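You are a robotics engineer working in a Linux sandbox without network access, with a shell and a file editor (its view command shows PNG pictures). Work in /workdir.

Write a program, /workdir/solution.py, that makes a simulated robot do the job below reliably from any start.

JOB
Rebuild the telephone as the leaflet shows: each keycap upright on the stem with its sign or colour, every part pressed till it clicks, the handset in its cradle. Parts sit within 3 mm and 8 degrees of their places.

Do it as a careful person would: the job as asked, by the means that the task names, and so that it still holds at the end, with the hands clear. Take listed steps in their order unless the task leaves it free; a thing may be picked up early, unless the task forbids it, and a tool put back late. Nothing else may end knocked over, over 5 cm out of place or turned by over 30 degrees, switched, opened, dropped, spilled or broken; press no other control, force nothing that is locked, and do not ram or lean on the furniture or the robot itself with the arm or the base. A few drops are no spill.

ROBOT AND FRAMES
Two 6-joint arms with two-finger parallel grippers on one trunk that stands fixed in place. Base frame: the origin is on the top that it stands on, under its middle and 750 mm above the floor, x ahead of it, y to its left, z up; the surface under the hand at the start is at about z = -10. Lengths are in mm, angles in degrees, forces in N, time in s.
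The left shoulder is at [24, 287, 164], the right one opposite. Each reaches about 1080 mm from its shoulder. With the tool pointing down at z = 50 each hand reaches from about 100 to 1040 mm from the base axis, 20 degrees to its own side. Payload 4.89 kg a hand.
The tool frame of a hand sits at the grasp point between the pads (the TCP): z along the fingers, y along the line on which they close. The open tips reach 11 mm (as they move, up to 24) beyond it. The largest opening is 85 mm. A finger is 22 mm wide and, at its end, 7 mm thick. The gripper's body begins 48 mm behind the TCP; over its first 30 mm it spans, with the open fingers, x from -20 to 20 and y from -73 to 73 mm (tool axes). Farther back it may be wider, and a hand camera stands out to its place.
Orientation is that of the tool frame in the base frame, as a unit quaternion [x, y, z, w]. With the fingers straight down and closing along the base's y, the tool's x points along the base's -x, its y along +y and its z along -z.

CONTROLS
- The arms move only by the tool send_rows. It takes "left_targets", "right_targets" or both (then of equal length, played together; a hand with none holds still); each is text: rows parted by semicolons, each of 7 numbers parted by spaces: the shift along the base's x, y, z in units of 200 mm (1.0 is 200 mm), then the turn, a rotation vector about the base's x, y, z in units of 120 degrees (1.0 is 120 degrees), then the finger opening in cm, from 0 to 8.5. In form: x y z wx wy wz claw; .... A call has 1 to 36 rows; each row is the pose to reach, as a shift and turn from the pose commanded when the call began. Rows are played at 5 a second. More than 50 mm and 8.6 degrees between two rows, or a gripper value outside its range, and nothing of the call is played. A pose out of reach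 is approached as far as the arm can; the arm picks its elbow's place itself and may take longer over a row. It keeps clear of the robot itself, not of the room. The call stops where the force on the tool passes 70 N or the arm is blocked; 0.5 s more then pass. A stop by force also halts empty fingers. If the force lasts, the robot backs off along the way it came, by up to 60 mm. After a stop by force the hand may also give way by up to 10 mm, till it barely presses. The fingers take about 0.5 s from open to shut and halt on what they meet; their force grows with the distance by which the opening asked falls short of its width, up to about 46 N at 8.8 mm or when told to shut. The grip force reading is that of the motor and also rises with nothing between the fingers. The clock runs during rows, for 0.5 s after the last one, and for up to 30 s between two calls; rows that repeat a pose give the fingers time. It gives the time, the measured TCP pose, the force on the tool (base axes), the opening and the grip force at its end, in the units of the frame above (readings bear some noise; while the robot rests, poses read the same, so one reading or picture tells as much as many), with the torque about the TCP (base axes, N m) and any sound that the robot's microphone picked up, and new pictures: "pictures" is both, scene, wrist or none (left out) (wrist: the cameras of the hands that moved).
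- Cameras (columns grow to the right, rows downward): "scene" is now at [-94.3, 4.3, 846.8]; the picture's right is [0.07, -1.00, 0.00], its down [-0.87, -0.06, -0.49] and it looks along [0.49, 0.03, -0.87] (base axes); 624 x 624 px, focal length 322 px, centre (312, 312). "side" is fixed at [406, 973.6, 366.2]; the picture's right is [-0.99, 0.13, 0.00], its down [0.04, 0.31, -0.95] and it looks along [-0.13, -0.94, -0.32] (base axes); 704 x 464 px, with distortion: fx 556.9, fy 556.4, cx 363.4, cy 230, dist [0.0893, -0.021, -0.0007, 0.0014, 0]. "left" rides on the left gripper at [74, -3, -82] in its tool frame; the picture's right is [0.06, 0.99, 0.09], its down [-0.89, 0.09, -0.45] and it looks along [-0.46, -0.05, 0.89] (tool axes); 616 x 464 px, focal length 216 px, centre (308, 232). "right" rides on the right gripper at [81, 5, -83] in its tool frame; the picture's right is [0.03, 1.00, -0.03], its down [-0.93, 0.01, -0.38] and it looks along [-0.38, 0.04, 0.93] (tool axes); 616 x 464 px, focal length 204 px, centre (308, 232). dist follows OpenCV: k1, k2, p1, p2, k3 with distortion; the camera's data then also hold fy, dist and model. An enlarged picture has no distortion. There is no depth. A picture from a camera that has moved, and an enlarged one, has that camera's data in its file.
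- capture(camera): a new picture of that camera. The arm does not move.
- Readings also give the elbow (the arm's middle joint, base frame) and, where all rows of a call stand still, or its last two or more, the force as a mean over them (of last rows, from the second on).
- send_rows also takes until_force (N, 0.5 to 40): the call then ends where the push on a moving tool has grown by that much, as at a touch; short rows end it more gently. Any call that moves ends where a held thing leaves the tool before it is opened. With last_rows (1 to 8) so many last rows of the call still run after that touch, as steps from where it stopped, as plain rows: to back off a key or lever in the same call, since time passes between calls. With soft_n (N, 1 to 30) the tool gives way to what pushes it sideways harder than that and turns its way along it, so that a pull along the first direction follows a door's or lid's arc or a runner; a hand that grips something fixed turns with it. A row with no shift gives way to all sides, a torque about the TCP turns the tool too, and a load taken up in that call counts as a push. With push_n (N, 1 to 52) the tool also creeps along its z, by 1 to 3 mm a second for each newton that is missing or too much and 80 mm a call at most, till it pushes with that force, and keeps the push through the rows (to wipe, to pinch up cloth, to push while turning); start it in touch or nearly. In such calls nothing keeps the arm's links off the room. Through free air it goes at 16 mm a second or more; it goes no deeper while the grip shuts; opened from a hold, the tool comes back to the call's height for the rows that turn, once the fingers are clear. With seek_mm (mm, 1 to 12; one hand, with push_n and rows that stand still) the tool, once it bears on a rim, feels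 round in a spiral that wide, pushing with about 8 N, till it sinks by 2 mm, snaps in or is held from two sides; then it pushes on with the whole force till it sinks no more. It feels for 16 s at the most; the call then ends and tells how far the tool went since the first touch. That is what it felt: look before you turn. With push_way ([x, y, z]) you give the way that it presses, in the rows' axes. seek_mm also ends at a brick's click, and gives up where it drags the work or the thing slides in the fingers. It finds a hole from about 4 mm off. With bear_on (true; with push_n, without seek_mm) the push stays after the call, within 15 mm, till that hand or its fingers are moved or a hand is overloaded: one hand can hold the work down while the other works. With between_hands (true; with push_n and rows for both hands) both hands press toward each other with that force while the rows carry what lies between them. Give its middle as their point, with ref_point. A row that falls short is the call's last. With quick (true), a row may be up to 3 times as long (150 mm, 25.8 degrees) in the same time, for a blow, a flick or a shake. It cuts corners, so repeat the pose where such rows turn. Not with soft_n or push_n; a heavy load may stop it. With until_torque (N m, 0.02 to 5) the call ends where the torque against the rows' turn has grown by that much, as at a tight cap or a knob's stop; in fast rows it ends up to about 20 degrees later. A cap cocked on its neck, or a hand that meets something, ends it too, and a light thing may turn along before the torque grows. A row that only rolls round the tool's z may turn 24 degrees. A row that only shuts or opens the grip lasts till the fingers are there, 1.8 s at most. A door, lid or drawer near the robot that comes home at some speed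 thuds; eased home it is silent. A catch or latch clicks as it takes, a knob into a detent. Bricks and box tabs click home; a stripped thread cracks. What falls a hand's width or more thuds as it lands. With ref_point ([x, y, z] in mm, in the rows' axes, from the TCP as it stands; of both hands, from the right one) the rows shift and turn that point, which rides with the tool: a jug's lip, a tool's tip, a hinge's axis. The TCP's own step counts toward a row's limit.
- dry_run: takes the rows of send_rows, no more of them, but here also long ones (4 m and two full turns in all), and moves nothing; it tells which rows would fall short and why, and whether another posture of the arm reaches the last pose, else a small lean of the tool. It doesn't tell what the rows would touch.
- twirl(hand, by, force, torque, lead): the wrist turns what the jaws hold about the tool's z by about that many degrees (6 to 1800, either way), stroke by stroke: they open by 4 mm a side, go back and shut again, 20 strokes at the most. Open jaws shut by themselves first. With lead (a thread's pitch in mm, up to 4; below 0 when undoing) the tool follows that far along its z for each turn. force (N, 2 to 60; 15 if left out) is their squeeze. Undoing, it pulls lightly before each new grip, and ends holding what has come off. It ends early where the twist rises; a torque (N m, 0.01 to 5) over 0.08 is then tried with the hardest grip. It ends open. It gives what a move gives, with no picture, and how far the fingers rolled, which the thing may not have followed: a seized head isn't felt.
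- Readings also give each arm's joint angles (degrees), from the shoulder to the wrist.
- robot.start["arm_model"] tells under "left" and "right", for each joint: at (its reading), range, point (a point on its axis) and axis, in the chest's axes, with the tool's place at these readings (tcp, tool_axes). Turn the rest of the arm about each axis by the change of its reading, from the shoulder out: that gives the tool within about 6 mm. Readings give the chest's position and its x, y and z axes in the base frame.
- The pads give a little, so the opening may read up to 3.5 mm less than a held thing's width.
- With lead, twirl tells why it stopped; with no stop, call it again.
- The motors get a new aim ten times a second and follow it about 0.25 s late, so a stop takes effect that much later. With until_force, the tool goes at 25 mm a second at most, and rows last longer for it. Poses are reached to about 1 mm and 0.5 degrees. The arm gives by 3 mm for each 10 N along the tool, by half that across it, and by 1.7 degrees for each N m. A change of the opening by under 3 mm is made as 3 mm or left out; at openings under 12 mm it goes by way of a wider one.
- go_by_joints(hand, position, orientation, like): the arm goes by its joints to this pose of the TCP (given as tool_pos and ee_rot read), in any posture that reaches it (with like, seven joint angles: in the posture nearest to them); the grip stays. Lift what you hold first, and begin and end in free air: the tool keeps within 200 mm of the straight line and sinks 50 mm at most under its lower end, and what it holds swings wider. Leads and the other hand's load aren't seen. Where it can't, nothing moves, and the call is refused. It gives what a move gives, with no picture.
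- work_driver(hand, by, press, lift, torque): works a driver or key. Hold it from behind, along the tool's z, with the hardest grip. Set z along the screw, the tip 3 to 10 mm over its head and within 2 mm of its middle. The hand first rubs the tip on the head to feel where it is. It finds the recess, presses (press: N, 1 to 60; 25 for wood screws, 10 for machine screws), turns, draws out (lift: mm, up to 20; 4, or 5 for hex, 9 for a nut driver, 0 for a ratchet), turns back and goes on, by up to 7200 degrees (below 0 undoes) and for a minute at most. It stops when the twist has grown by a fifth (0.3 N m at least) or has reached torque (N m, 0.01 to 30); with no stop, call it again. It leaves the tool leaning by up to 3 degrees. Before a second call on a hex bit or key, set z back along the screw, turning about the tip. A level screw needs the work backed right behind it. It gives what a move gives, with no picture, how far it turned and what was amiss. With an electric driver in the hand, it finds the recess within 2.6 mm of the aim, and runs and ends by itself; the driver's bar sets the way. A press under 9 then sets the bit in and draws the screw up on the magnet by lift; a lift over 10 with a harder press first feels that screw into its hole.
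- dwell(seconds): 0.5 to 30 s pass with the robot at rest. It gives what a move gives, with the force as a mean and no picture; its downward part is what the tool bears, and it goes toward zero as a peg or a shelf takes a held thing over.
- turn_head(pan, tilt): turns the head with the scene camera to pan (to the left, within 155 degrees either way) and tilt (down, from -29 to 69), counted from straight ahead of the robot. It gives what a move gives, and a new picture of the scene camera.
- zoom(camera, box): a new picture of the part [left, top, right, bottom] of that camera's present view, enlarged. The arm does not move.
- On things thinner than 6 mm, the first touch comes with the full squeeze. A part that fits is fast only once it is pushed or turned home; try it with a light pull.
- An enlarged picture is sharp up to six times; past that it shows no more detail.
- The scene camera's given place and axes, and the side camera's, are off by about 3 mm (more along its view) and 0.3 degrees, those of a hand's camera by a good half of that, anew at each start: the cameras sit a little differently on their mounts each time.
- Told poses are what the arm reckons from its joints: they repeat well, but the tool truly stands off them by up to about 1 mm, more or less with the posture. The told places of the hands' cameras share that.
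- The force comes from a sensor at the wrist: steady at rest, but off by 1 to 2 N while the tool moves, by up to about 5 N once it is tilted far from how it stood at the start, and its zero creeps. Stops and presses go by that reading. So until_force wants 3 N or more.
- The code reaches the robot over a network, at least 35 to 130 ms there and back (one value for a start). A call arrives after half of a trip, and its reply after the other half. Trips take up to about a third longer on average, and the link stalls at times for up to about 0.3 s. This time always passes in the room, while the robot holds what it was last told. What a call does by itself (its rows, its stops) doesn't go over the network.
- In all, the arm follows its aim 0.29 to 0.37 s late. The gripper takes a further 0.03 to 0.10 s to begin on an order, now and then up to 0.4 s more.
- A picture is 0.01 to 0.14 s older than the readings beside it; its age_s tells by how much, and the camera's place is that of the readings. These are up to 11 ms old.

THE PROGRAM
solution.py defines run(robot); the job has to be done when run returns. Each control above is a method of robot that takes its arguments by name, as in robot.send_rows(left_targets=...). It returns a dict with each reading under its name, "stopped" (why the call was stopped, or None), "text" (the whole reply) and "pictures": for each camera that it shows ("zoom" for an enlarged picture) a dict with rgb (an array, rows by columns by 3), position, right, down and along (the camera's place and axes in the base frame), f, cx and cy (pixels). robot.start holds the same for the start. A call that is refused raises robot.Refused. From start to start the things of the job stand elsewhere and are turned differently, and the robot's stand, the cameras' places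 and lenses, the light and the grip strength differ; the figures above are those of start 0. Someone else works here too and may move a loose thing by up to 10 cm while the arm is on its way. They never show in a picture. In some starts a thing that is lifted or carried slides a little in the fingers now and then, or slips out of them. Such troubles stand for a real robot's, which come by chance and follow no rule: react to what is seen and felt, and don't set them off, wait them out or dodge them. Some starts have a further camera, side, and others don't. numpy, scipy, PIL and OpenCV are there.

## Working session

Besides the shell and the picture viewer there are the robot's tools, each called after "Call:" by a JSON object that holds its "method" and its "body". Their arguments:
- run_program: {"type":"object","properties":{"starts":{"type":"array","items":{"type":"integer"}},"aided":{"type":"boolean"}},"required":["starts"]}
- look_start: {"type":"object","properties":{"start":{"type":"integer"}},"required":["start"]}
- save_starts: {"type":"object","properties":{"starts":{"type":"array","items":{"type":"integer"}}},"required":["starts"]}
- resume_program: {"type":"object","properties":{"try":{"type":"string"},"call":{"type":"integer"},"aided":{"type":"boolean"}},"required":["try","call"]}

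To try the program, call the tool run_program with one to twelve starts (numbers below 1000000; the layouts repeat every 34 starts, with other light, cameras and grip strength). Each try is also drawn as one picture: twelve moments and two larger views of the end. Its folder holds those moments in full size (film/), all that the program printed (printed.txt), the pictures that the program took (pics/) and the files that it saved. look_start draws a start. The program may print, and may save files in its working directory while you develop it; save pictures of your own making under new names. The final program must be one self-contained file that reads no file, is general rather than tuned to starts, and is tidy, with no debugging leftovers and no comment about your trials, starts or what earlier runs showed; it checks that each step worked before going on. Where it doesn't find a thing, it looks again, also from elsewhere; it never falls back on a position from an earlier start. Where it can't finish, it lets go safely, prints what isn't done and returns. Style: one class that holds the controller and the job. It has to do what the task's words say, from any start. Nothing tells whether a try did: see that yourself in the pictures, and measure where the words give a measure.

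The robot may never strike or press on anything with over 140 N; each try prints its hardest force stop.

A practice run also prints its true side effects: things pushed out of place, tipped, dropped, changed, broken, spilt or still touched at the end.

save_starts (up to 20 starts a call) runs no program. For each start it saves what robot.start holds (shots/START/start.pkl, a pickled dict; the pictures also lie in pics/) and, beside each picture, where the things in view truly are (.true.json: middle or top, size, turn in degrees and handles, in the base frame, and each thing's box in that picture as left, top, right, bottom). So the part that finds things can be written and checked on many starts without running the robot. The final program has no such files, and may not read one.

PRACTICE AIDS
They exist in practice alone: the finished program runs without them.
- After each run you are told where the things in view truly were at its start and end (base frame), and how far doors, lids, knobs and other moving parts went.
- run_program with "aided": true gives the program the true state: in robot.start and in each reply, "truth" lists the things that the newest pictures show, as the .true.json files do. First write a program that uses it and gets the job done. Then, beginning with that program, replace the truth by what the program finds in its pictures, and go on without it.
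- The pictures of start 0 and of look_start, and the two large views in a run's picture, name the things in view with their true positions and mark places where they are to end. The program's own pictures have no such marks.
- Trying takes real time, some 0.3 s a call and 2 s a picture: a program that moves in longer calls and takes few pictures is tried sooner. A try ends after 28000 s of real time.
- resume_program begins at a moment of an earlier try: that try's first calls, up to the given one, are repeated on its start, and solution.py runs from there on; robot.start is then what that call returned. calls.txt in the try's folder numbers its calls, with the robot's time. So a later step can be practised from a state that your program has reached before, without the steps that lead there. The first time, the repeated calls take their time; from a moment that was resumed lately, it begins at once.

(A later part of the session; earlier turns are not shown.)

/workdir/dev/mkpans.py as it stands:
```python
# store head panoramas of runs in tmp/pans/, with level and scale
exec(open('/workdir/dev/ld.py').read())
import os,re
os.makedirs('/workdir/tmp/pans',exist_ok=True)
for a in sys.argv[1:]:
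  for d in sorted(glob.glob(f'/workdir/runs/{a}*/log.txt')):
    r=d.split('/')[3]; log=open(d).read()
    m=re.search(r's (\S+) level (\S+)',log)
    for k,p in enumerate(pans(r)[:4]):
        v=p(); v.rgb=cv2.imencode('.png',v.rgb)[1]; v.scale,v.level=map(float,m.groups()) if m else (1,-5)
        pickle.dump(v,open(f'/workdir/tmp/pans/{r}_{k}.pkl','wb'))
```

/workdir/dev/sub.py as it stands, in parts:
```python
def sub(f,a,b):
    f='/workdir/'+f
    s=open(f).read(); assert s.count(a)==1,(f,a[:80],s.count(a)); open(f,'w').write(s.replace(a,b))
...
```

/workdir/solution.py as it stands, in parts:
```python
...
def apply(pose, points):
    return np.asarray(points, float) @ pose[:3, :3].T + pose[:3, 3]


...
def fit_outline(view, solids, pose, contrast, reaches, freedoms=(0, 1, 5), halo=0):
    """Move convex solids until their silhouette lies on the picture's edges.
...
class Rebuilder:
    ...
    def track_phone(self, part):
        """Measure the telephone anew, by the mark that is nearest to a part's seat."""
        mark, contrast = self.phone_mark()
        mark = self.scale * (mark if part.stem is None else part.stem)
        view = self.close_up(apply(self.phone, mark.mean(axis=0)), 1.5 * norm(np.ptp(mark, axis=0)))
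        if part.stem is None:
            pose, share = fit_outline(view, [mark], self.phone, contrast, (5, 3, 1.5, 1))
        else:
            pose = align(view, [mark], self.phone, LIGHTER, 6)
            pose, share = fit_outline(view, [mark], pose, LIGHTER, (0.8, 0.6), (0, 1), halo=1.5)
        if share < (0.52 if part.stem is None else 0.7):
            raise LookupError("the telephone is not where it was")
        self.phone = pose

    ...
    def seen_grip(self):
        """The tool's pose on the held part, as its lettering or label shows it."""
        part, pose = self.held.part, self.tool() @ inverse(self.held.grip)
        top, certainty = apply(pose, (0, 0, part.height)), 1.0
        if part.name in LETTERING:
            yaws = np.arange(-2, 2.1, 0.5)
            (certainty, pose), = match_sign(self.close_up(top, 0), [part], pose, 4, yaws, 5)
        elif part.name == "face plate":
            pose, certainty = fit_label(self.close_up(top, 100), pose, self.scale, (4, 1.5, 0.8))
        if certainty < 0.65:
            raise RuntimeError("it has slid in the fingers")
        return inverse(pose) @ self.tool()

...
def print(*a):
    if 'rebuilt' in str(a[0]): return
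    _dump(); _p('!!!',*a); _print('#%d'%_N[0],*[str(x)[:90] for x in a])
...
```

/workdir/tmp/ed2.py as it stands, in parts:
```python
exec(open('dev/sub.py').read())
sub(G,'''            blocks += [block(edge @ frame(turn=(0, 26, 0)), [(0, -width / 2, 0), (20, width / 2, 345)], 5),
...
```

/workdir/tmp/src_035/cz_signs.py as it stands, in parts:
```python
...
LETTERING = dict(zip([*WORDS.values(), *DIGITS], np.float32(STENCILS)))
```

```bash
cd /workdir && python - <<'E'
exec(open('dev/sub.py').read())
sub(G,'''        if part.stem is None:
            pose, share = fit_outline(view, [mark], self.phone, contrast, (5, 3, 1.5, 1))
''','''        if part.name in LETTERING:
            keys = [apply(self.phone @ seat, (0, 0, 6)) for seat in self.seated.values()]
            view.blinds += [(middle, 12) for middle in keys]
        if part.stem is None:
            pose, share = fit_outline(view, [mark], self.phone, contrast, (5, 3, 1.5, 1))
''')
E
cat src/a_head.py; cut -c1-110 src/cz_signs.py; ./build.sh && python -c "
import solution; print(list(solution.LETTERING))" && awk 'length>100' solution.py | wc -l; python -m pyflakes solution.py 2>&1 | head; cp solution.py tmp/final_036.py; df -h /workdir | tail -1
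```

```text
"""Rebuild the bedside telephone in the order of its leaflet.

The head camera maps the table.  One arm works at a time while the other stands upright out of
the way.  Each hand camera is calibrated on the telephone's circuit board, and then measures every
part before the grip, in the fingers and on its seat.  Lengths are in mm, angles in degrees, and a
pose is a 4 x 4 matrix in the base frame.
"""
import base64
import itertools
import zlib
from collections import Counter
from types import SimpleNamespace

import cv2
import numpy as np
from scipy import ndimage
from scipy.optimize import least_squares
from scipy.spatial.transform import Rotation

WARMER, GREENER, LIGHTER = np.eye(3)
BLACKER = WARMER - 0.75 * LIGHTER
SURE = 0.8


# The lettering of the keys, in the order of WORDS and DIGITS: 72 x 52 bits each, at 5 per mm.
PACKED_LETTERING = zlib.decompress(base64.b85decode(
    "c-rlmF^=Ol6oyF<7<N{>g;u<V0~l7Wk{dXki-AQ$h0DD`&O*b5yUY<nV+wbP7Ac|tf*4xjPsx<!^*YITu^0k|Ka554@jbr"
    "(ks3n2+4f_tBrznSujZhbQ73rS%xFMiK{3rVKowCAI6cw)WSWN$0NZ`{YIbg%(=$e59D;F3^Hb4+`D|Vlnb6${BzYoRb1("
    "-<-rHSmYCloM%+};mM~0i7+2>lAjmeMujf(hQ^6mbUoG=TD|3)V4D4F854Z%^dvIVm?77`26>{}qheiGY@u;Yttfc~|S!V"
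    "bvjF;_xt6wi-&GwI&!*F{t}vs*I?yT1%0i}&z+Z4;zqTBH>bwB#0S7}hOF3sE8FkrH_sEyRo~u`4GFF=y)Iu1uE6oa&GJG"
    "M+YYT*k8##K-AumLv_NRRh0IvpPwbj#n)x3(F))xQd^rMU>2ijAtjXv!8$`X-(qk51RiX%J&f6-?(8FG1OS#HMKdXp2&o="
    "^>(YDNX$0mpo$iLQi~@tr5o~d3%^>Jat{VjJLo<90o~gHbu-1bnZi$M&B$o|UHf|FzOA?0#sCo@1!Mr@fYyLAb5H<OhAF-"
    "eFcOY3_%`YWctFLjd<2zKOH&|%B_db>YPTHbpmtl~l!Gml4rqDRK>#F-&m0DWxVH@YC<<&cjq%jL;pmO=qH45vir$$F%%V"
    "fHJQx>Kj(D8`IRpRjV`9q3W19VEF&%`mi|HVgFoVJ{+6B)41#yCfo$tH3Iy2-5EFADMgp*K9H!jjM_jy_ed)|A@`;b2(O?"
    "w5e3U_w5#R2I6vMTiI-wr5%eFhvHa6q&LtQ`nIiYU(kD?kM(9Z&!(0NMffU{gll3Jl`e+idrN&zU!Dz0Kyq44@v#t_v_&%"
    "+-}U@w9us095B$KuxcHIdB<kh0zRBFO{LP-UQN#Ogc<YiAe|PSqD0nB0YT}`~MDOU6ttsRtIKu)$;{P>q?sy*b1?zAh2W%"
    "iV%1)0l3-upKel{7bO7M^oN7msVJ|UUpQ2~57`K?D}XX#m*Xo4!jzB7X)j(n)Yav`yAX`Z#oc+@RdabOT+E9sJV_60r3b$"
    "Sco9N`)d&wGS#?$zzkK+*V8sx;T~}ae@(u77Z5bYS(<{f_O|YM-KN0mH8v%MDFW_+~0LeDxn0#HbutN8tJzZAHGvLtGJ_O"
    "IO{?RB%>YCniG}6I+@J%i(68_P!r+|g!InWx~3-x0Nie0;h)fcty1{q`(JXSNf?o(LSGvl%`tux$mZn+GvMv6bJd`<CHh6"
    "hgQ{F8OnN(J|KQhZz5JIq}2{1q^JUXERSJPdd5@co9bP0<S~{@(QxxpSFdC}dQ<zn8o193|mi9bB?RcTPaOb^z*+#2&J9p"
    "w$Iv)$idD7&bJ%TbEyHmREr{ynmwZTB-xDJ|?Cr3V?Mm0VEEj1AYNwz|5^wt^6@e4?wwB{Vwwp=tU0}fFghxFzdiMb4DGk"
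    "SaJT^CmOu}IsKc#i6~Pca5)Cr0qucvp$>g{Px}X4yBnJ"))
STENCILS = np.unpackbits(np.frombuffer(PACKED_LETTERING, np.uint8)).reshape(-1, 52, 72)
LETTERING = dict(zip([*WORDS.values(), *DIGITS], np.float32(STENCILS)))

['HELP', 'DESK', 'MAID', 'FOOD', '1', '2', '3', '4', '5', '6', '7', '8', '9', '*', '0', '#']
0
python3.13: No module named pyflakes
/dev/vda        252G  8.1G   74G  10% /
```

Call:
{"method": "run_program", "body": {"starts": [20,21,22,23,24,25,26]}}

```text
start 20: the program ran to its end; ended at 537 s after 386 calls; force stops 0; side effects: none; picture: runs/036_start20/film.png
truly, at the start (base frame, mm): telephone base middle [377.0, 105.0, 12.0], turned 178.0 degrees; washed handset middle [298.0, 424.0, 9.0], turned -70.0 degrees; one keycap middle [214.0, -4.0, -1.0], turned -39.0 degrees; two keycap middle [457.0, 300.0, -1.0], turned -158.0 degrees; three keycap middle [263.0, -55.0, -1.0], turned -82.0 degrees; four keycap middle [237.0, 35.0, -1.0], turned -92.0 degrees; five keycap middle [472.0, -186.0, -1.0], turned -76.0 degrees; six keycap middle [118.0, 158.0, -1.0], turned 43.0 degrees; seven keycap middle [164.0, 211.0, -1.0], turned -41.0 degrees; eight keycap middle [386.0, -107.0, -1.0], turned 49.0 degrees; nine keycap middle [296.0, 289.0, -1.0], turned -52.0 degrees; star keycap middle [191.0, 442.0, -1.0], turned -166.0 degrees; zero keycap middle [242.0, 339.0, -1.0], turned -43.0 degrees; hash keycap middle [317.0, -38.0, -1.0], turned 58.0 degrees; help keycap middle [429.0, -118.0, -1.0], turned 4.0 degrees; reception keycap middle [450.0, 358.0, -1.0], turned -58.0 degrees
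truly, at the end (base frame, mm): telephone base middle [376.0, 108.0, 12.0], turned 179.0 degrees; washed handset middle [446.0, 107.0, 40.0], turned 179.0 degrees; one keycap middle [371.0, 110.0, 30.0], turned 179.0 degrees; two keycap middle [340.0, 111.0, 30.0], turned 179.0 degrees; three keycap middle [309.0, 111.0, 30.0], turned 179.0 degrees; four keycap middle [372.0, 135.0, 30.0], turned 178.0 degrees; five keycap middle [341.0, 135.0, 30.0], turned 178.0 degrees; six keycap middle [309.0, 136.0, 30.0], turned 179.0 degrees; seven keycap middle [372.0, 159.0, 30.0], turned 179.0 degrees; eight keycap middle [341.0, 160.0, 30.0], turned 179.0 degrees; nine keycap middle [310.0, 161.0, 30.0], turned 178.0 degrees; star keycap middle [373.0, 184.0, 30.0], turned -180.0 degrees; zero keycap middle [342.0, 185.0, 30.0], turned 179.0 degrees; hash keycap middle [311.0, 186.0, 30.0], turned 179.0 degrees; help keycap middle [379.0, 51.0, 30.0], turned 178.0 degrees; reception keycap middle [352.0, 52.0, 30.0], turned 179.0 degrees
The telephone is rebuilt.

start 21: the program ran to its end; ended at 616 s after 519 calls; force stops 0; side effects: none; picture: runs/036_start21/film.png
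truly, at the start (base frame, mm): telephone base middle [347.0, 85.0, 11.0], turned -85.0 degrees; washed handset middle [192.0, 435.0, 8.0], turned 170.0 degrees; one keycap middle [302.0, -230.0, -3.0], turned -7.0 degrees; two keycap middle [181.0, 192.0, -3.0], turned -49.0 degrees; three keycap middle [299.0, 282.0, -3.0], turned 100.0 degrees; four keycap middle [372.0, -60.0, -3.0], turned 158.0 degrees; five keycap middle [51.0, -159.0, -3.0], turned -22.0 degrees; six keycap middle [290.0, -121.0, -3.0], turned -165.0 degrees; seven keycap middle [455.0, 444.0, -3.0], turned 169.0 degrees; eight keycap middle [316.0, 411.0, -3.0], turned -63.0 degrees; nine keycap middle [150.0, 238.0, -3.0], turned -12.0 degrees; star keycap middle [477.0, 516.0, -3.0], turned -157.0 degrees; zero keycap middle [274.0, -87.0, -3.0], turned 86.0 degrees; hash keycap middle [238.0, 350.0, -3.0], turned -98.0 degrees; help keycap middle [342.0, 336.0, -3.0], turned -79.0 degrees; reception keycap middle [342.0, 263.0, -3.0], turned -84.0 degrees
truly, at the end (base frame, mm): telephone base middle [347.0, 85.0, 11.0], turned -85.0 degrees; washed handset middle [192.0, 435.0, 8.0], turned 170.0 degrees; one keycap middle [345.0, 79.0, 30.0], turned -85.0 degrees; two keycap middle [348.0, 46.0, 30.0], turned -85.0 degrees; three keycap middle [350.0, 13.0, 30.0], turned -85.0 degrees; four keycap middle [319.0, 77.0, 30.0], turned -85.0 degrees; five keycap middle [321.0, 44.0, 30.0], turned -86.0 degrees; six keycap middle [324.0, 11.0, 30.0], turned -84.0 degrees; seven keycap middle [292.0, 75.0, 30.0], turned -86.0 degrees; eight keycap middle [295.0, 42.0, 30.0], turned -85.0 degrees; nine keycap middle [297.0, 9.0, 30.0], turned -86.0 degrees; star keycap middle [266.0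, 73.0, 30.0], turned -84.0 degrees; zero keycap middle [268.0, 40.0, 30.0], turned -85.0 degrees; hash keycap middle [271.0, 7.0, 30.0], turned -85.0 degrees; help keycap middle [406.0, 95.0, 30.0], turned -85.0 degrees; reception keycap middle [409.0, 66.0, 30.0], turned -85.0 degrees
handset: no hand can get at it
handset: no hand can get at it
handset: no hand can get at it
handset: no hand can get at it
handset: no hand can get at it
handset: no hand can get at it
handset: no hand can get at it
handset: no hand can get at it
handset: no hand can get at it
Not mounted: handset.

start 22: the program ran to its end; ended at 517 s after 364 calls; force stops 0; side effects: none; picture: runs/036_start22/film.png
truly, at the start (base frame, mm): telephone base middle [326.0, -14.0, 19.0], turned -104.0 degrees; washed handset middle [307.0, 324.0, 16.0], turned -91.0 degrees; one keycap middle [328.0, 400.0, 5.0], turned -162.0 degrees; two keycap middle [481.0, 153.0, 5.0], turned 71.0 degrees; three keycap middle [313.0, -271.0, 5.0], turned 155.0 degrees; four keycap middle [386.0, 190.0, 5.0], turned -39.0 degrees; five keycap middle [204.0, -171.0, 5.0], turned 154.0 degrees; six keycap middle [176.0, 252.0, 5.0], turned 157.0 degrees; seven keycap middle [175.0, 386.0, 5.0], turned 32.0 degrees; eight keycap middle [310.0, -167.0, 5.0], turned -144.0 degrees; nine keycap middle [143.0, -57.0, 5.0], turned -65.0 degrees; star keycap middle [254.0, 150.0, 5.0], turned -161.0 degrees; zero keycap middle [123.0, 192.0, 5.0], turned -111.0 degrees; hash keycap middle [248.0, -335.0, 5.0], turned -95.0 degrees; help keycap middle [263.0, -227.0, 5.0], turned 3.0 degrees; reception keycap middle [484.0, -164.0, 5.0], turned -117.0 degrees
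truly, at the end (base frame, mm): telephone base middle [324.0, -13.0, 19.0], turned -104.0 degrees; washed handset middle [343.0, 62.0, 50.0], turned -103.0 degrees; one keycap middle [320.0, -17.0, 39.0], turned -103.0 degrees; two keycap middle [312.0, -50.0, 39.0], turned -104.0 degrees; three keycap middle [304.0, -83.0, 39.0], turned -104.0 degrees; four keycap middle [294.0, -11.0, 39.0], turned -104.0 degrees; five keycap middle [286.0, -44.0, 39.0], turned -104.0 degrees; six keycap middle [278.0, -77.0, 39.0], turned -103.0 degrees; seven keycap middle [268.0, -5.0, 39.0], turned -103.0 degrees; eight keycap middle [260.0, -37.0, 39.0], turned -104.0 degrees; nine keycap middle [252.0, -70.0, 39.0], turned -104.0 degrees; star keycap middle [242.0, 2.0, 39.0], turned -104.0 degrees; zero keycap middle [234.0, -31.0, 39.0], turned -103.0 degrees; hash keycap middle [226.0, -64.0, 39.0], turned -104.0 degrees; help keycap middle [384.0, -22.0, 39.0], turned -104.0 degrees; reception keycap middle [377.0, -51.0, 39.0], turned -103.0 degrees
The telephone is rebuilt.

start 23: the program ran to its end; ended at 2112 s after 1763 calls; force stops 0; side effects: none; picture: runs/036_start23/film.png
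truly, at the start (base frame, mm): telephone base middle [280.0, 35.0, 13.0], turned -96.0 degrees; washed handset middle [295.0, 437.0, 10.0], turned 9.0 degrees; one keycap middle [406.0, -79.0, 0.0], turned 17.0 degrees; two keycap middle [404.0, -205.0, 0.0], turned 67.0 degrees; three keycap middle [106.0, -141.0, 0.0], turned -20.0 degrees; four keycap middle [428.0, -122.0, 0.0], turned -54.0 degrees; five keycap middle [116.0, 196.0, 0.0], turned 154.0 degrees; six keycap middle [164.0, 381.0, 0.0], turned -17.0 degrees; seven keycap middle [89.0, 244.0, 0.0], turned -146.0 degrees; eight keycap middle [208.0, -118.0, 0.0], turned -65.0 degrees; nine keycap middle [307.0, 244.0, 0.0], turned 137.0 degrees; star keycap middle [46.0, -148.0, 0.0], turned 132.0 degrees; zero keycap middle [35.0, 96.0, 0.0], turned -85.0 degrees; hash keycap middle [138.0, -70.0, 0.0], turned -135.0 degrees; help keycap middle [184.0, 294.0, 0.0], turned -12.0 degrees; reception keycap middle [334.0, 298.0, 0.0], turned 114.0 degrees
truly, at the end (base frame, mm): telephone base middle [284.0, -64.0, 19.0], turned -125.0 degrees; washed handset middle [295.0, 437.0, 10.0], turned 9.0 degrees; one keycap middle [280.0, -66.0, 37.0], turned -125.0 degrees; two keycap middle [262.0, -92.0, 39.0], turned -126.0 degrees; three keycap middle [244.0, -117.0, 41.0], turned -125.0 degrees; four keycap middle [260.0, -51.0, 37.0], turned -125.0 degrees; five keycap middle [241.0, -77.0, 39.0], turned -126.0 degrees; six keycap middle [223.0, -103.0, 41.0], turned -127.0 degrees; seven keycap middle [239.0, -37.0, 37.0], turned -125.0 degrees; eight keycap middle [209.0, -117.0, 0.0], turned -65.0 degrees; nine keycap middle [140.0, -240.0, 0.0], turned -134.0 degrees; star keycap middle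 [219.0, -22.0, 37.0], turned -125.0 degrees; zero keycap middle [381.0, 149.0, 0.0], turned -135.0 degrees; hash keycap middle [139.0, -70.0, 0.0], turned -132.0 degrees; help keycap middle [334.0, -92.0, 37.0], turned -126.0 degrees; reception keycap middle [318.0, -115.0, 38.0], turned -125.0 degrees
HELP: it has slipped out of the fingers
3: it has slid in the fingers
8: it is not where it was
7: the telephone is not where it was
9: the telephone is not where it was
9: the telephone is not where it was
9: it does not slip onto its seat
*: the telephone is not where it was
0: the telephone is not where it was
0: the telephone is not where it was
0: it does not slip onto its seat
8: it is nowhere to be seen
8: it is nowhere to be seen
#: no hand can get at it
#: no hand can get at it
#: no hand can get at it
0: it does not slip onto its seat
0: the telephone is not where it was
0: it does not slip onto its seat
9: it does not slip onto its seat
9: the telephone is not where it was
9: it does not slip onto its seat
8: it is nowhere to be seen
8: it is nowhere to be seen
8: it is nowhere to be seen
#: no hand can get at it
#: no hand can get at it
#: no hand can get at it
0: the telephone is not where it was
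0: the telephone is not where it was
0: it does not slip onto its seat
Not mounted: 8, 9, 0, #, face plate, knob, hook cap, handset.

start 24: the program ran to its end; ended at 1439 s after 1258 calls; force stops 0; side effects: none; picture: runs/036_start24/film.png
truly, at the start (base frame, mm): telephone base middle [329.0, 133.0, 20.0], turned -84.0 degrees; washed handset middle [388.0, 461.0, 17.0], turned -95.0 degrees; one keycap middle [378.0, 580.0, 6.0], turned 155.0 degrees; two keycap middle [130.0, 95.0, 6.0], turned -61.0 degrees; three keycap middle [175.0, 365.0, 6.0], turned -148.0 degrees; four keycap middle [196.0, -196.0, 6.0], turned 62.0 degrees; five keycap middle [341.0, -90.0, 6.0], turned 145.0 degrees; six keycap middle [268.0, -39.0, 6.0], turned -133.0 degrees; seven keycap middle [318.0, -202.0, 6.0], turned -34.0 degrees; eight keycap middle [310.0, -9.0, 6.0], turned -97.0 degrees; nine keycap middle [178.0, 309.0, 6.0], turned -139.0 degrees; star keycap middle [88.0, 135.0, 6.0], turned 68.0 degrees; zero keycap middle [259.0, -84.0, 6.0], turned -31.0 degrees; hash keycap middle [424.0, 307.0, 6.0], turned 103.0 degrees; help keycap middle [150.0, 124.0, 6.0], turned -62.0 degrees; reception keycap middle [289.0, 278.0, 6.0], turned -171.0 degrees
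truly, at the end (base frame, mm): telephone base middle [329.0, 133.0, 20.0], turned -84.0 degrees; washed handset middle [388.0, 461.0, 17.0], turned -95.0 degrees; one keycap middle [328.0, 127.0, 40.0], turned -83.0 degrees; two keycap middle [331.0, 93.0, 40.0], turned -83.0 degrees; three keycap middle [175.0, 365.0, 6.0], turned -148.0 degrees; four keycap middle [301.0, 124.0, 40.0], turned -83.0 degrees; five keycap middle [305.0, 90.0, 40.0], turned -84.0 degrees; six keycap middle [308.0, 57.0, 40.0], turned -83.0 degrees; seven keycap middle [318.0, -202.0, 6.0], turned -34.0 degrees; eight keycap middle [310.0, -9.0, 6.0], turned -97.0 degrees; nine keycap middle [178.0, 309.0, 6.0], turned -139.0 degrees; star keycap middle [88.0, 135.0, 6.0], turned 68.0 degrees; zero keycap middle [259.0, -84.0, 6.0], turned -31.0 degrees; hash keycap middle [424.0, 307.0, 6.0], turned 103.0 degrees; help keycap middle [390.0, 145.0, 40.0], turned -83.0 degrees; reception keycap middle [393.0, 115.0, 40.0], turned -83.0 degrees
3: it is nowhere to be seen
3: it is nowhere to be seen
3: it is nowhere to be seen
3: it is nowhere to be seen
3: it is nowhere to be seen
3: it is nowhere to be seen
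3: it is nowhere to be seen
3: it is nowhere to be seen
3: it is nowhere to be seen
Not mounted: 3, 7, 8, 9, *, 0, #, face plate, knob, hook cap, handset.

start 25: the program ran to its end; ended at 736 s after 506 calls; force stops 0; side effects: none; picture: runs/036_start25/film.png
truly, at the start (base frame, mm): telephone base middle [239.0, 69.0, 18.0], turned -97.0 degrees; washed handset middle [345.0, 479.0, 15.0], turned -100.0 degrees; one keycap middle [163.0, 316.0, 4.0], turned -178.0 degrees; two keycap middle [188.0, 377.0, 4.0], turned 177.0 degrees; three keycap middle [268.0, 264.0, 4.0], turned -50.0 degrees; four keycap middle [384.0, 8.0, 4.0], turned 177.0 degrees; five keycap middle [385.0, 71.0, 4.0], turned 17.0 degrees; six keycap middle [44.0, 107.0, 4.0], turned 171.0 degrees; seven keycap middle [121.0, 272.0, 4.0], turned -170.0 degrees; eight keycap middle [-77.0, -55.0, 4.0], turned 106.0 degrees; nine keycap middle [38.0, 260.0, 4.0], turned 33.0 degrees; star keycap middle [448.0, 267.0, 4.0], turned -35.0 degrees; zero keycap middle [54.0, -56.0, 4.0], turned 78.0 degrees; hash keycap middle [203.0, 282.0, 4.0], turned 168.0 degrees; help keycap middle [349.0, 246.0, 4.0], turned 73.0 degrees; reception keycap middle [-39.0, -215.0, 4.0], turned -171.0 degrees
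truly, at the end (base frame, mm): telephone base middle [236.0, 66.0, 18.0], turned -97.0 degrees; washed handset middle [345.0, 479.0, 15.0], turned -100.0 degrees; one keycap middle [233.0, 61.0, 38.0], turned -96.0 degrees; two keycap middle [229.0, 27.0, 38.0], turned -96.0 degrees; three keycap middle [225.0, -6.0, 38.0], turned -97.0 degrees; four keycap middle [207.0, 64.0, 38.0], turned -97.0 degrees; five keycap middle [203.0, 30.0, 38.0], turned -97.0 degrees; six keycap middle [199.0, -3.0, 38.0], turned -97.0 degrees; seven keycap middle [180.0, 67.0, 38.0], turned -97.0 degrees; eight keycap middle [-77.0, -55.0, 4.0], turned 106.0 degrees; nine keycap middle [172.0, 0.0, 38.0], turned -96.0 degrees; star keycap middle [153.0, 70.0, 38.0], turned -97.0 degrees; zero keycap middle [149.0, 37.0, 38.0], turned -96.0 degrees; hash keycap middle [145.0, 3.0, 38.0], turned -97.0 degrees; help keycap middle [297.0, 64.0, 38.0], turned -96.0 degrees; reception keycap middle [294.0, 34.0, 38.0], turned -97.0 degrees
6: the fingers did not close on it squarely
*: it does not slip onto its seat
8: there is no free way
8: there is no free way
8: there is no free way
8: there is no free way
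8: there is no free way
8: there is no free way
8: there is no free way
8: there is no free way
8: there is no free way
Not mounted: 8, face plate, knob, hook cap, handset.

start 26: the program ran to its end; ended at 325 s after 307 calls; force stops 0; side effects: none; picture: runs/036_start26/film.png
truly, at the start (base frame, mm): telephone base middle [270.0, -78.0, 17.0], turned -87.0 degrees; washed handset middle [125.0, 310.0, 14.0], turned -94.0 degrees; one keycap middle [48.0, -314.0, 3.0], turned -34.0 degrees; two keycap middle [120.0, -325.0, 3.0], turned -155.0 degrees; three keycap middle [230.0, -226.0, 3.0], turned 4.0 degrees; four keycap middle [288.0, 58.0, 3.0], turned -169.0 degrees; five keycap middle [37.0, 142.0, 3.0], turned -23.0 degrees; six keycap middle [154.0, -343.0, 3.0], turned -33.0 degrees; seven keycap middle [269.0, -242.0, 3.0], turned -108.0 degrees; eight keycap middle [271.0, 340.0, 3.0], turned -35.0 degrees; nine keycap middle [40.0, 194.0, 3.0], turned -42.0 degrees; star keycap middle [73.0, 6.0, 3.0], turned 103.0 degrees; zero keycap middle [375.0, 330.0, 3.0], turned 43.0 degrees; hash keycap middle [312.0, 172.0, 3.0], turned 164.0 degrees; help keycap middle [253.0, 133.0, 3.0], turned 80.0 degrees; reception keycap middle [45.0, -72.0, 3.0], turned 129.0 degrees
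truly, at the end (base frame, mm): telephone base middle [262.0, -84.0, 17.0], turned -85.0 degrees; washed handset middle [125.0, 310.0, 14.0], turned -94.0 degrees; one keycap middle [48.0, -314.0, 3.0], turned -34.0 degrees; two keycap middle [264.0, -120.0, 35.0], turned -83.0 degrees; three keycap middle [266.0, -151.0, 35.0], turned -85.0 degrees; four keycap middle [236.0, -91.0, 35.0], turned -85.0 degrees; five keycap middle [239.0, -122.0, 35.0], turned -86.0 degrees; six keycap middle [241.0, -154.0, 35.0], turned -84.0 degrees; seven keycap middle [269.0, -242.0, 3.0], turned -108.0 degrees; eight keycap middle [271.0, 340.0, 3.0], turned -35.0 degrees; nine keycap middle [40.0, 194.0, 3.0], turned -42.0 degrees; star keycap middle [73.0, 6.0, 3.0], turned 103.0 degrees; zero keycap middle [375.0, 330.0, 3.0], turned 43.0 degrees; hash keycap middle [312.0, 172.0, 3.0], turned 164.0 degrees; help keycap middle [318.0, -74.0, 35.0], turned -85.0 degrees; reception keycap middle [321.0, -102.0, 35.0], turned -85.0 degrees
1: no hand can get at it
1: no hand can get at it
1: no hand can get at it
1: no hand can get at it
1: no hand can get at it
1: no hand can get at it
1: no hand can get at it
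1: no hand can get at it
1: no hand can get at it
Not mounted: 1, 7, 8, 9, *, 0, #, face plate, knob, hook cap, handset.
```

```bash
cd /workdir; ls shots; python dev/mkpans.py 036; ls tmp/pans | grep 036 | tr '\n' ' '; cat src/e_finding.py
```

```text
0
1
10
11
12
13
14
15
16
17
18
19
2
3
4
5
6
7
8
9


# ---------------------------------------------------------------------------------- finding things

def table_tone(view, level):
    """The table's tone in this camera: it is the bluest large surface in front of the robot."""
    rgb = rectify(view, flat(300, 0, level), (400, 700), 0.25).reshape(-1, 3)
    seen = tones(rgb[rgb.max(axis=1) > 40])
    return np.median(seen[abs(seen[:, 0] - np.percentile(seen[:, 0], 25)) < 0.06], axis=0)


def chart_of(view, table, centre, size):
    """A level map at 1 pixel per mm, with a mask for each family of colours."""
    rgb = rectify(view, flat(*centre), size, 1)
    seen = cv2.erode(np.uint8(rgb.any(axis=2)), np.ones((5, 5))) > 0
    tone = tones(cv2.GaussianBlur(rgb, (0, 0), 1)) - np.float32(table)
    coarse, ground = tone[4::8, 4::8], 0
    for dimmest in (0.9, 0.5, 0.35):
        bare = (norm(coarse[..., :2]) < 0.12) & (abs(coarse - ground)[..., 2] < dimmest)
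        bare = cv2.erode(np.float32(bare), np.ones((3, 3)))
        ground = (cv2.GaussianBlur(coarse * bare[..., None], (0, 0), 7)
                  / (cv2.GaussianBlur(bare, (0, 0), 7)[..., None] + 1e-4))
    warmth, greenness, lightness = np.moveaxis(tone - cv2.resize(ground, size), 2, 0)
    rules = {"warm": warmth > 0.75, "green": greenness > 0.24, "blue": warmth < -0.33,
             "table": (np.hypot(warmth, greenness) < 0.11) & (lightness > -0.55),
             "other": warmth < 0, "dark": lightness < -0.3, "neutral": seen}
    family = np.argmax(list(rules.values()), axis=0)
    masks = {name: seen & (family == index) for index, name in enumerate(rules)}
    origin = np.array(centre) + ((1 - size[0]) / 2, (size[1] - 1) / 2, 0)
    return SimpleNamespace(view=view, table=table, masks=masks, origin=origin, eye=view.pose[:3, 3])


def chart_points(chart, pixels, rise=0.0):
    """Base-frame points of map pixels that show something this far above the map's level."""
    points = chart.origin + np.reshape(pixels, (-1, 2)) @ np.array([[1, 0, 0], [0, -1, 0]])
    return points + (chart.eye - points) * rise / (chart.eye[2] - chart.origin[2])


def patches(chart, family, rise, areas, thinnest=5, bridged=5):
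    """Patches of a colour family, largest first, each with the pose and sides of the rectangle
    round it.  The pose's x lies along the longer side."""
    mask = np.uint8(chart.masks[family])
    for operation, width in ((cv2.MORPH_CLOSE, bridged), (cv2.MORPH_OPEN, thinnest)):
        disc = cv2.getStructuringElement(cv2.MORPH_ELLIPSE, (width, width))
        mask = cv2.morphologyEx(mask, operation, disc)
    contours = cv2.findContours(mask, cv2.RETR_LIST, cv2.CHAIN_APPROX_SIMPLE)[0]
    found = []
    for contour in sorted(contours, key=cv2.contourArea, reverse=True):
        if areas[0] < -cv2.contourArea(contour, oriented=True) < areas[1]:
            border = np.float32(chart_points(chart, contour, rise)[:, :2])
            centre, sides, yaw = cv2.minAreaRect(border)
            pose = flat(*centre, chart.origin[2] + rise, yaw + 90 * (sides[1] > sides[0]))
            found.append(SimpleNamespace(pose=pose, sides=sorted(sides)[::-1], border=border))
    return found


def find_table(chart):
    """Pose of the middle of the table's far edge, with x pointing away, and the table's width."""
    border = patches(chart, "table", 0, (1e4, np.inf), 15)[0].border
    ahead = border[border[:, 0] > 240]
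    yaws = np.arange(-25, 25, 0.25)
    across = [ahead @ flat(yaw=yaw)[:2, 1] for yaw in yaws]
    pose = flat(0, 0, chart.origin[2], yaws[np.ptp(across, axis=1).argmin()])
    along, across = (ahead @ pose[:2, :2]).T
    return pose @ flat(along.max(), (across.min() + across.max()) / 2), np.ptp(across)


def find_leaflet(chart):
    """Pose of the middle of the leaflet's lower edge, with x pointing behind it, and its width."""
    border = patches(chart, "neutral", 0, (2e3, np.inf), 3, 3)[0].border
    corners = cv2.approxPolyDP(cv2.convexHull(border), 10, True)[:, 0]
    sides = [(first, second) for first, second in zip(corners, np.roll(corners, 1, axis=0))
             if abs(first[1] - second[1]) > 200]
    nearest = min(sides, key=lambda side: side[0][0] + side[1][0])
    right, left = sorted(nearest, key=lambda end: end[1])
    yaw = np.degrees(np.arctan2(right[0] - left[0], left[1] - right[1]))
    return flat(*(left + right) / 2, chart.origin[2], yaw), norm(left - right)


def find_phone(chart, mark, contrast, known_scale):
    """Pose and scale of the telephone, from the patch that looks most like its mark; or None."""
    sides, centre = np.ptp(mark, axis=0)[:2], mark.mean(axis=0)
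    family, least_share = ("green", 0.35) if contrast is GREENER else ("neutral", 0.7)
    deck = np.array([(x, y, 0) for x in range(-125, 60, 20) for y in range(-90, 100, 20)])
    guesses = []
    rise = (known_scale or 1) * (DECK_HEIGHT + centre[2])
    for patch in patches(chart, family, rise, sides.prod() * np.array([0.4, 2.5]), bridged=7):
        scale = known_scale or patch.sides[0] / sides.max()
        for yaw in (0, 180) if sides[0] > sides[1] else (90, -90):
            pose = patch.pose @ flat(yaw=yaw) @ frame(-scale * centre)
            pose, share = fit_outline(chart.view, [scale * mark], pose, contrast, (6, 3, 1.5))
            columns, rows, _ = ((apply(pose, scale * deck) - chart.origin) * (1, -1, 0)).T
            bare = ndimage.map_coordinates(chart.masks["table"], (rows, columns), order=0).mean()
            if bare < 0.1 and share > least_share and 0.85 < scale < 1.15:
                guesses.append((share - bare, pose, scale))
    return max(guesses, key=lambda guess: guess[0])[1:] if guesses else None


def keep_within(chart, corners, keep=True):
    """Blank the map outside (or inside) a convex figure."""
    inside = np.zeros(chart.masks["table"].shape, np.uint8)
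    cv2.fillConvexPoly(inside, np.int32((corners - chart.origin)[:, :2] * (1, -1)), 1)
    for mask in chart.masks.values():
        mask &= inside == keep


def read_pads(view, table, phone, scale):
    """The colour round each stem of the coloured row."""
    polls = []
    for pad in PADS:
        patch = rectify(view, phone @ frame(scale * np.array(pad)), (14 * scale, 10 * scale), 3)
        hues = (tones(patch) - table).reshape(-1, 1, 3)[..., :2]
        polls.append(Counter(np.take(list(HUES), norm(hues - list(HUES.values())).argmin(axis=1))))
    return max(itertools.permutations(WORDS),
               key=lambda colours: sum(votes[colour] for votes, colour in zip(polls, colours)))


def strokes(rgb, density, light):
    """How far thin light (or dark) strokes stand out in any shade, and the ground behind them."""
    grey = cv2.GaussianBlur(rgb[..., :3 if light else 2].mean(axis=2), (0, 0), 0.6) + 4
    ground = cv2.morphologyEx(grey, cv2.MORPH_OPEN if light else cv2.MORPH_CLOSE,
                              np.ones((int(2.4 * density) * 2 + 1,) * 2))
    return abs(grey / ground - 1), ground


def match_sign(view, keys, pose, reach, yaws, density):
    """For each key, the best correlation of its lettering near a pose, and the key's pose there."""
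    scale, height = keys[0].scale, keys[0].height
    blur = np.hypot(0.45 / density_at(view, pose[:3, 3]), 0.65 / density)
    stamps = [cv2.resize(cv2.GaussianBlur(LETTERING[key.name], (0, 0), 5 * blur), None,
                         fx=density / 5, fy=density / 5, interpolation=cv2.INTER_AREA)
              for key in keys]
    lights = [key.colour not in ("neutral", "yellow") for key in keys]
    margin = int(reach * density)
    size = (np.array(stamps[0].shape[::-1]) + 2 * margin) * scale / density
    best = [(-1.0, pose)] * len(keys)
    for yaw in yaws:
        top = rectify(view, pose @ flat(0, 0, height, yaw), size, density / scale)
        inks = {light: strokes(top, density, light)[0] for light in set(lights)}
        for index, (stamp, light) in enumerate(zip(stamps, lights)):
            score, place = summit(cv2.matchTemplate(inks[light], stamp, cv2.TM_CCOEFF_NORMED))
            if score > best[index][0]:
                down, right = (place - margin) * scale / density
                best[index] = score, pose @ flat(yaw=yaw) @ flat(right, -down)
    return best


def summit(scores):
    """Height and place of a table's maximum, between its entries."""
    inner = scores[1:-1, 1:-1]
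    row, column = np.add(np.unravel_index(inner.argmax(), inner.shape), 1)
    lines = np.array([scores[row - 1:row + 2, column], scores[row, column - 1:column + 2]])
    slope = (lines[:, 2] - lines[:, 0]) / 2
    offset = np.clip(slope / np.maximum(lines @ (-1, 2, -1), 1e-6), -0.5, 0.5)
    return scores[row, column] + slope @ offset / 2, offset + (row, column)


def upper_face(view, part, pose, size, density):
    """The middle of a part's top, rectified to the part's nominal size."""
    size = np.multiply(size, part.scale)
    return rectify(view, raised(pose, part.height), size, density / part.scale)


def blotchiness(view, key, pose):
    """How far the ground round a key's lettering is from one evenly lit face."""
    top = upper_face(view, key, pose, (14.4, 10.4), 2.5)
    ink, ground = strokes(top, 2.5, key.colour not in ("neutral", "yellow"))
    slopes = np.column_stack([np.ones(ground.size), *np.indices(ground.shape).reshape(2, -1)])
    lightness = np.log(ground).ravel()
    even = slopes @ np.linalg.lstsq(slopes, lightness)[0]
    return np.std(lightness - even) + max(0.3 - ink.max(), 0)


def is_inverted(view, key, pose):
    """Whether a 0 or a # stands on its head: upright, they reach a little farther down than up."""
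    ink, _ = strokes(upper_face(view, key, pose, (9, 10.4), 20), 20, False)
    rows = np.clip(2 * ink / (np.percentile(ink, 92) + 1e-3) - 0.5, 1e-6, 1).sum(axis=1)
    depths = (np.arange(len(rows)) - ndimage.center_of_mass(rows)) / 84
    return rows @ (depths ** 5 - depths ** 3) < 0


def read_key(view, keys, pose, reach):
    """Which of these keys stands upright near a pose: its name, its pose and the certainty."""
    rough = sorted(zip(keys, match_sign(view, keys, pose, reach, range(0, 360, 10), 2.5)),
                   key=lambda match: -match[1][0])
    readings = []
    for key, (_, rough_pose) in rough[:3]:
        down, right = np.subtract(ndimage.center_of_mass(LETTERING[key.name]), (25.5, 35.5)) / 5
        pivot = flat(right * key.scale, -down * key.scale)
        for turn in range(0, 360, 72 if key.name == "*" else 180):
            place = rough_pose @ pivot @ flat(yaw=turn) @ inverse(pivot)
            (_, place), = match_sign(view, [key], place, 1.2, range(-6, 7, 2), 5)
            (score, place), = match_sign(view, [key], place, 0.6, np.arange(-1, 1.1, 0.5), 5)
            score -= 2 * max(blotchiness(view, key, place) - 0.04, 0)
            score -= 0.03 * (key.name in "0#" and is_inverted(view, key, place))
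            readings.append((key.name, place, score))
    return max(readings, key=lambda reading: reading[2])


def fit_label(view, pose, scale, reaches):
    """The face plate's pose from the white label on its bar."""
    return fit_outline(view, [scale * LABEL], pose, LIGHTER, reaches)


def fit_plate(view, plate, pose):
    """The face plate's label tells where it lies, and its rim which way round."""
    pose = align(view, [plate.scale * LABEL], pose, LIGHTER, 20)
    pose, share = fit_label(view, pose, plate.scale, (3, 1.5, 0.8))
    return [(turned, share * fit_outline(view, plate.solids, turned, BLACKER, (3, 3))[1])
            for turned in (pose, pose @ flat(yaw=180))]


def fit_handset(view, handset, pose):
    """The handset's outline, sought close to a guess and farther off."""
    pose, _ = fit_outline(view, handset.solids, pose, BLACKER, (12, 12, 6, 6, 3))
    guesses = [align(view, handset.solids, pose, BLACKER, reach) for reach in (6, 30)]
    return [fit_outline(view, handset.solids, guess, BLACKER, (3, 3)) for guess in guesses]


def fit_large(view, part, pose):
    """Pose of the face plate or the handset near a guess, and the certainty."""
    fits = (fit_handset if part.name == "handset" else fit_plate)(view, part, pose)
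    pose, share = max(fits, key=lambda fit: fit[1])
    return pose, share ** 0.4


def fit_blank(view, part, pose):
    """Pose of a small part that shows no lettering, near a guess of its place; and the certainty.

    Its upper face has to be plain, or to show the dark socket if it lies on its top.
    """
    contrast, fits = CONTRASTS[FAMILIES[part.colour]], []
    for yaw in range(0, 360 if part.pitch == 90 else 180, 30):
        guess = pose @ flat(yaw=yaw)
        fit, share = fit_outline(view, part.solids, guess, contrast, (12, 6, 6, 3, 3))
        if share > 0.4:
            fit = align(view, part.solids, fit, contrast, 6)
            fit, share = fit_outline(view, part.solids, fit, contrast, (1.5, 1.1), halo=1.5)
        fits.append((fit, share))
    pose, share = max(fits, key=lambda fit: fit[1])
    if part.name == "knob":
        pose = flat(*pose[:3, 3])
    face = upper_face(view, part, pose, (7, 12), 2)
    shade = np.ptp(np.percentile(np.log(face.max(axis=2) + 4), (8, 65)))
    amiss = 0.5 - shade if part.pitch == 180 else shade - 0.2
    return pose, share ** 0.5 - max(amiss, 0) - 0.03 * bool(part.pitch)


def examine(view, parts, family, pose, reach, tipped):
    """Name, pose and certainty of the small part of this colour family near a pose."""
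    alike = [part for part in parts.values() if FAMILIES.get(part.colour) == family]
    readings = [read_key(view, [part for part in alike if part.name in LETTERING], pose, reach)]
    if readings[0][2] < SURE:
        readings += [(part.name, *fit_blank(view, part, pose)) for part in alike
                     if part.name not in LETTERING and (tipped or not part.pitch)]
    return max(readings, key=lambda reading: reading[2])


def match_shape(chart, part):
    """Rough pose of a large dark part: where its outline is dark within and bare table without."""
    dark, bare = (cv2.resize(np.float32(chart.masks[colour]), None, fx=0.25, fy=0.25,
                             interpolation=cv2.INTER_AREA) for colour in ("dark", "table"))
    best, place = -1.0, None
    for yaw in range(0, 180, 6):
        shape = np.zeros((61, 61), np.float32)
        for solid in part.solids:
            corners = apply(flat(yaw=yaw), solid)[:, :2] * (4, -4) + 480
            cv2.fillConvexPoly(shape, cv2.convexHull(np.int32(corners)), 1, shift=4)
        ring = cv2.dilate(shape, np.ones((9, 9))) - cv2.dilate(shape, np.ones((5, 5)))
        within, without = (
            cv2.filter2D(mask, -1, kernel / kernel.sum(), borderType=cv2.BORDER_CONSTANT)
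            for mask, kernel in ((dark, shape), (bare, ring)))
        score, (row, column) = summit(within ** 4 * without)
        if score > best:
            x, y, _ = chart_points(chart, (4 * column + 1.5, 4 * row + 1.5), 0.6 * part.height)[0]
            best, place = score, flat(x, y, chart.origin[2], yaw)
    return place


def calibrate(views, phone, scale, first):
    """Make several views of the circuit board agree; only the first camera sets scale and height.

    Returns the correction of the camera's pose, the telephone's pose and the scale.
    """
    board, found, pose = [scale * BOARD], [], phone
    for view in views:
        pose, _ = fit_outline(view, board, pose, GREENER, (12, 12, 6), (0, 1, 2, 5))
        leaning, share = fit_outline(view, board, pose, GREENER, (3, 1.5, 1), range(6))
        if share < 0.7:
            raise LookupError("the telephone is not where it was")
        found.append(find_edges(view, board, leaning, GREENER, 1))
    spread = [2, 2, 2, 0.15, 0.15, 0.15, 20, 20, 5] + ([20, 5] if first else [0.02, 0.005])

    def unpack(x):
        return frame(x[:3], x[3:6]), nudge(phone, (0, 1, 5, 2), x[6:10]), scale * (1 + x[10] / 100)

    def misses(x):
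        fix, place, size = unpack(x)
        fixed = [SimpleNamespace(lens=view.lens, pose=view.pose @ fix) for view in views]
        return np.concatenate([x / spread] + [edge_misses(view, edges, place, size / scale)
                                              for view, edges in zip(fixed, found)])

    solution = least_squares(misses, np.zeros(11), loss="soft_l1")
    if np.percentile(abs(solution.fun), 90) > 3:
        raise RuntimeError("the views of the telephone disagree")
    return unpack(solution.x)
```

View /workdir/runs/036_start26/film.png

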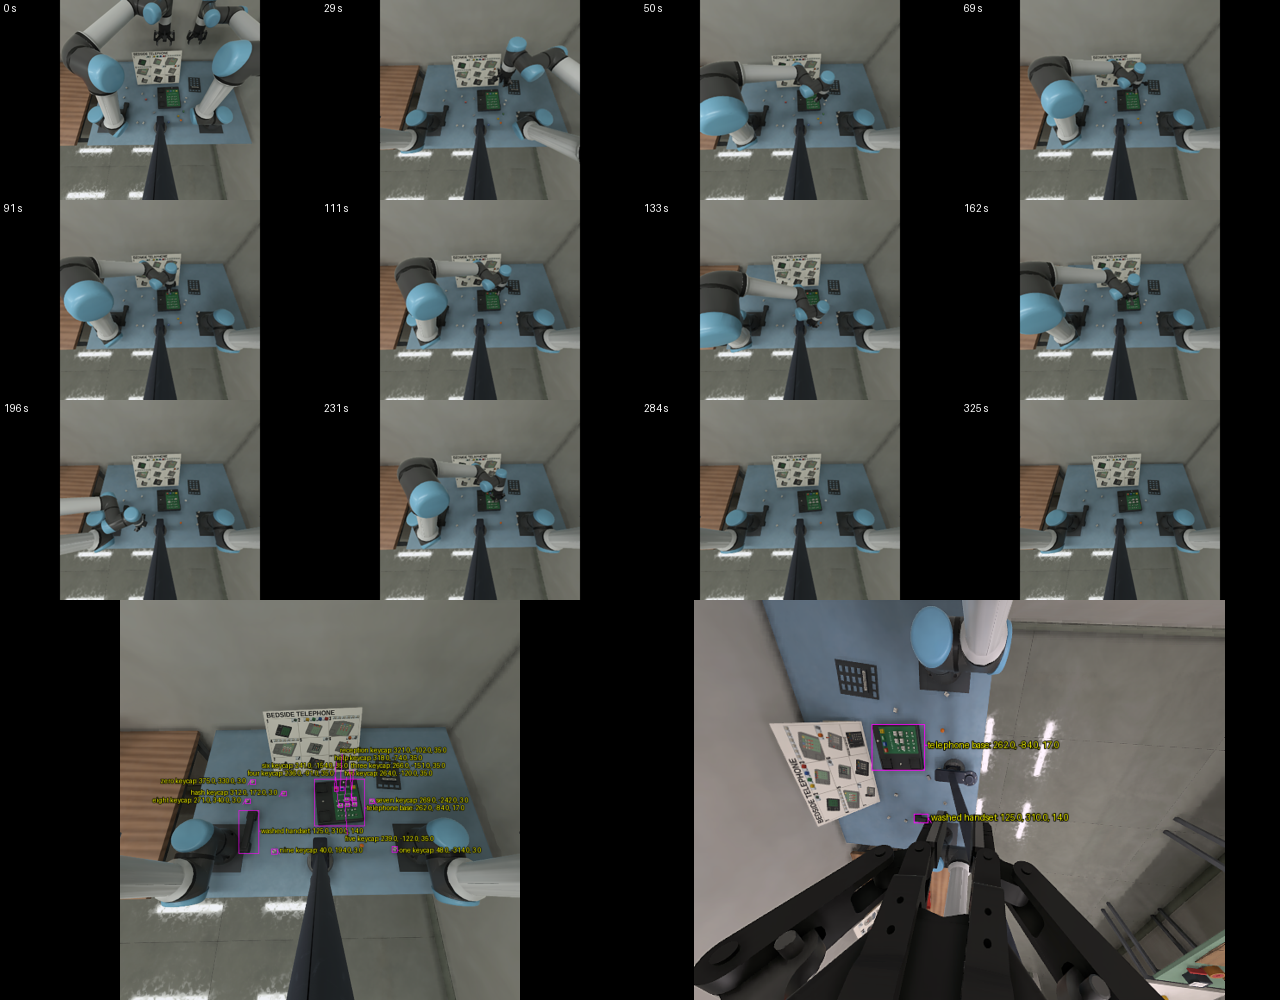

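```bash
cd /workdir && cat dev/mkpans.py; ls runs/036_start26 | head; ls runs/036_start26/pics | wc -l; ls runs/036_start26/pics | head -30 | tr '\n' ' '; du -sh runs/036*
```

```text
# store head panoramas of runs in tmp/pans/, with level and scale
exec(open('/workdir/dev/ld.py').read())
import os,re
os.makedirs('/workdir/tmp/pans',exist_ok=True)
for a in sys.argv[1:]:
  for d in sorted(glob.glob(f'/workdir/runs/{a}*/log.txt')):
    r=d.split('/')[3]; log=open(d).read()
    m=re.search(r's (\S+) level (\S+)',log)
    for k,p in enumerate(pans(r)[:4]):
        v=p(); v.rgb=cv2.imencode('.png',v.rgb)[1]; v.scale,v.level=map(float,m.groups()) if m else (1,-5)
        pickle.dump(v,open(f'/workdir/tmp/pans/{r}_{k}.pkl','wb'))
calls.txt
film
film.png
pics
printed.txt
solution.py
390
000_left.json 000_left.png 000_right.json 000_right.png 000_scene.json 000_scene.png 000_side.json 000_side.png 006_scene.json 006_scene.png 007_zoom.json 007_zoom.png 008_zoom.json 008_zoom.png 009_zoom.json 009_zoom.png 010_zoom.json 010_zoom.png 011_zoom.json 011_zoom.png 012_zoom.json 012_zoom.png 013_zoom.json 013_zoom.png 014_zoom.json 014_zoom.png 015_zoom.json 015_zoom.png 016_zoom.json 016_zoom.png 43M	runs/036_start20
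115M	runs/036_start21
41M	runs/036_start22
387M	runs/036_start23
319M	runs/036_start24
128M	runs/036_start25
82M	runs/036_start26
```

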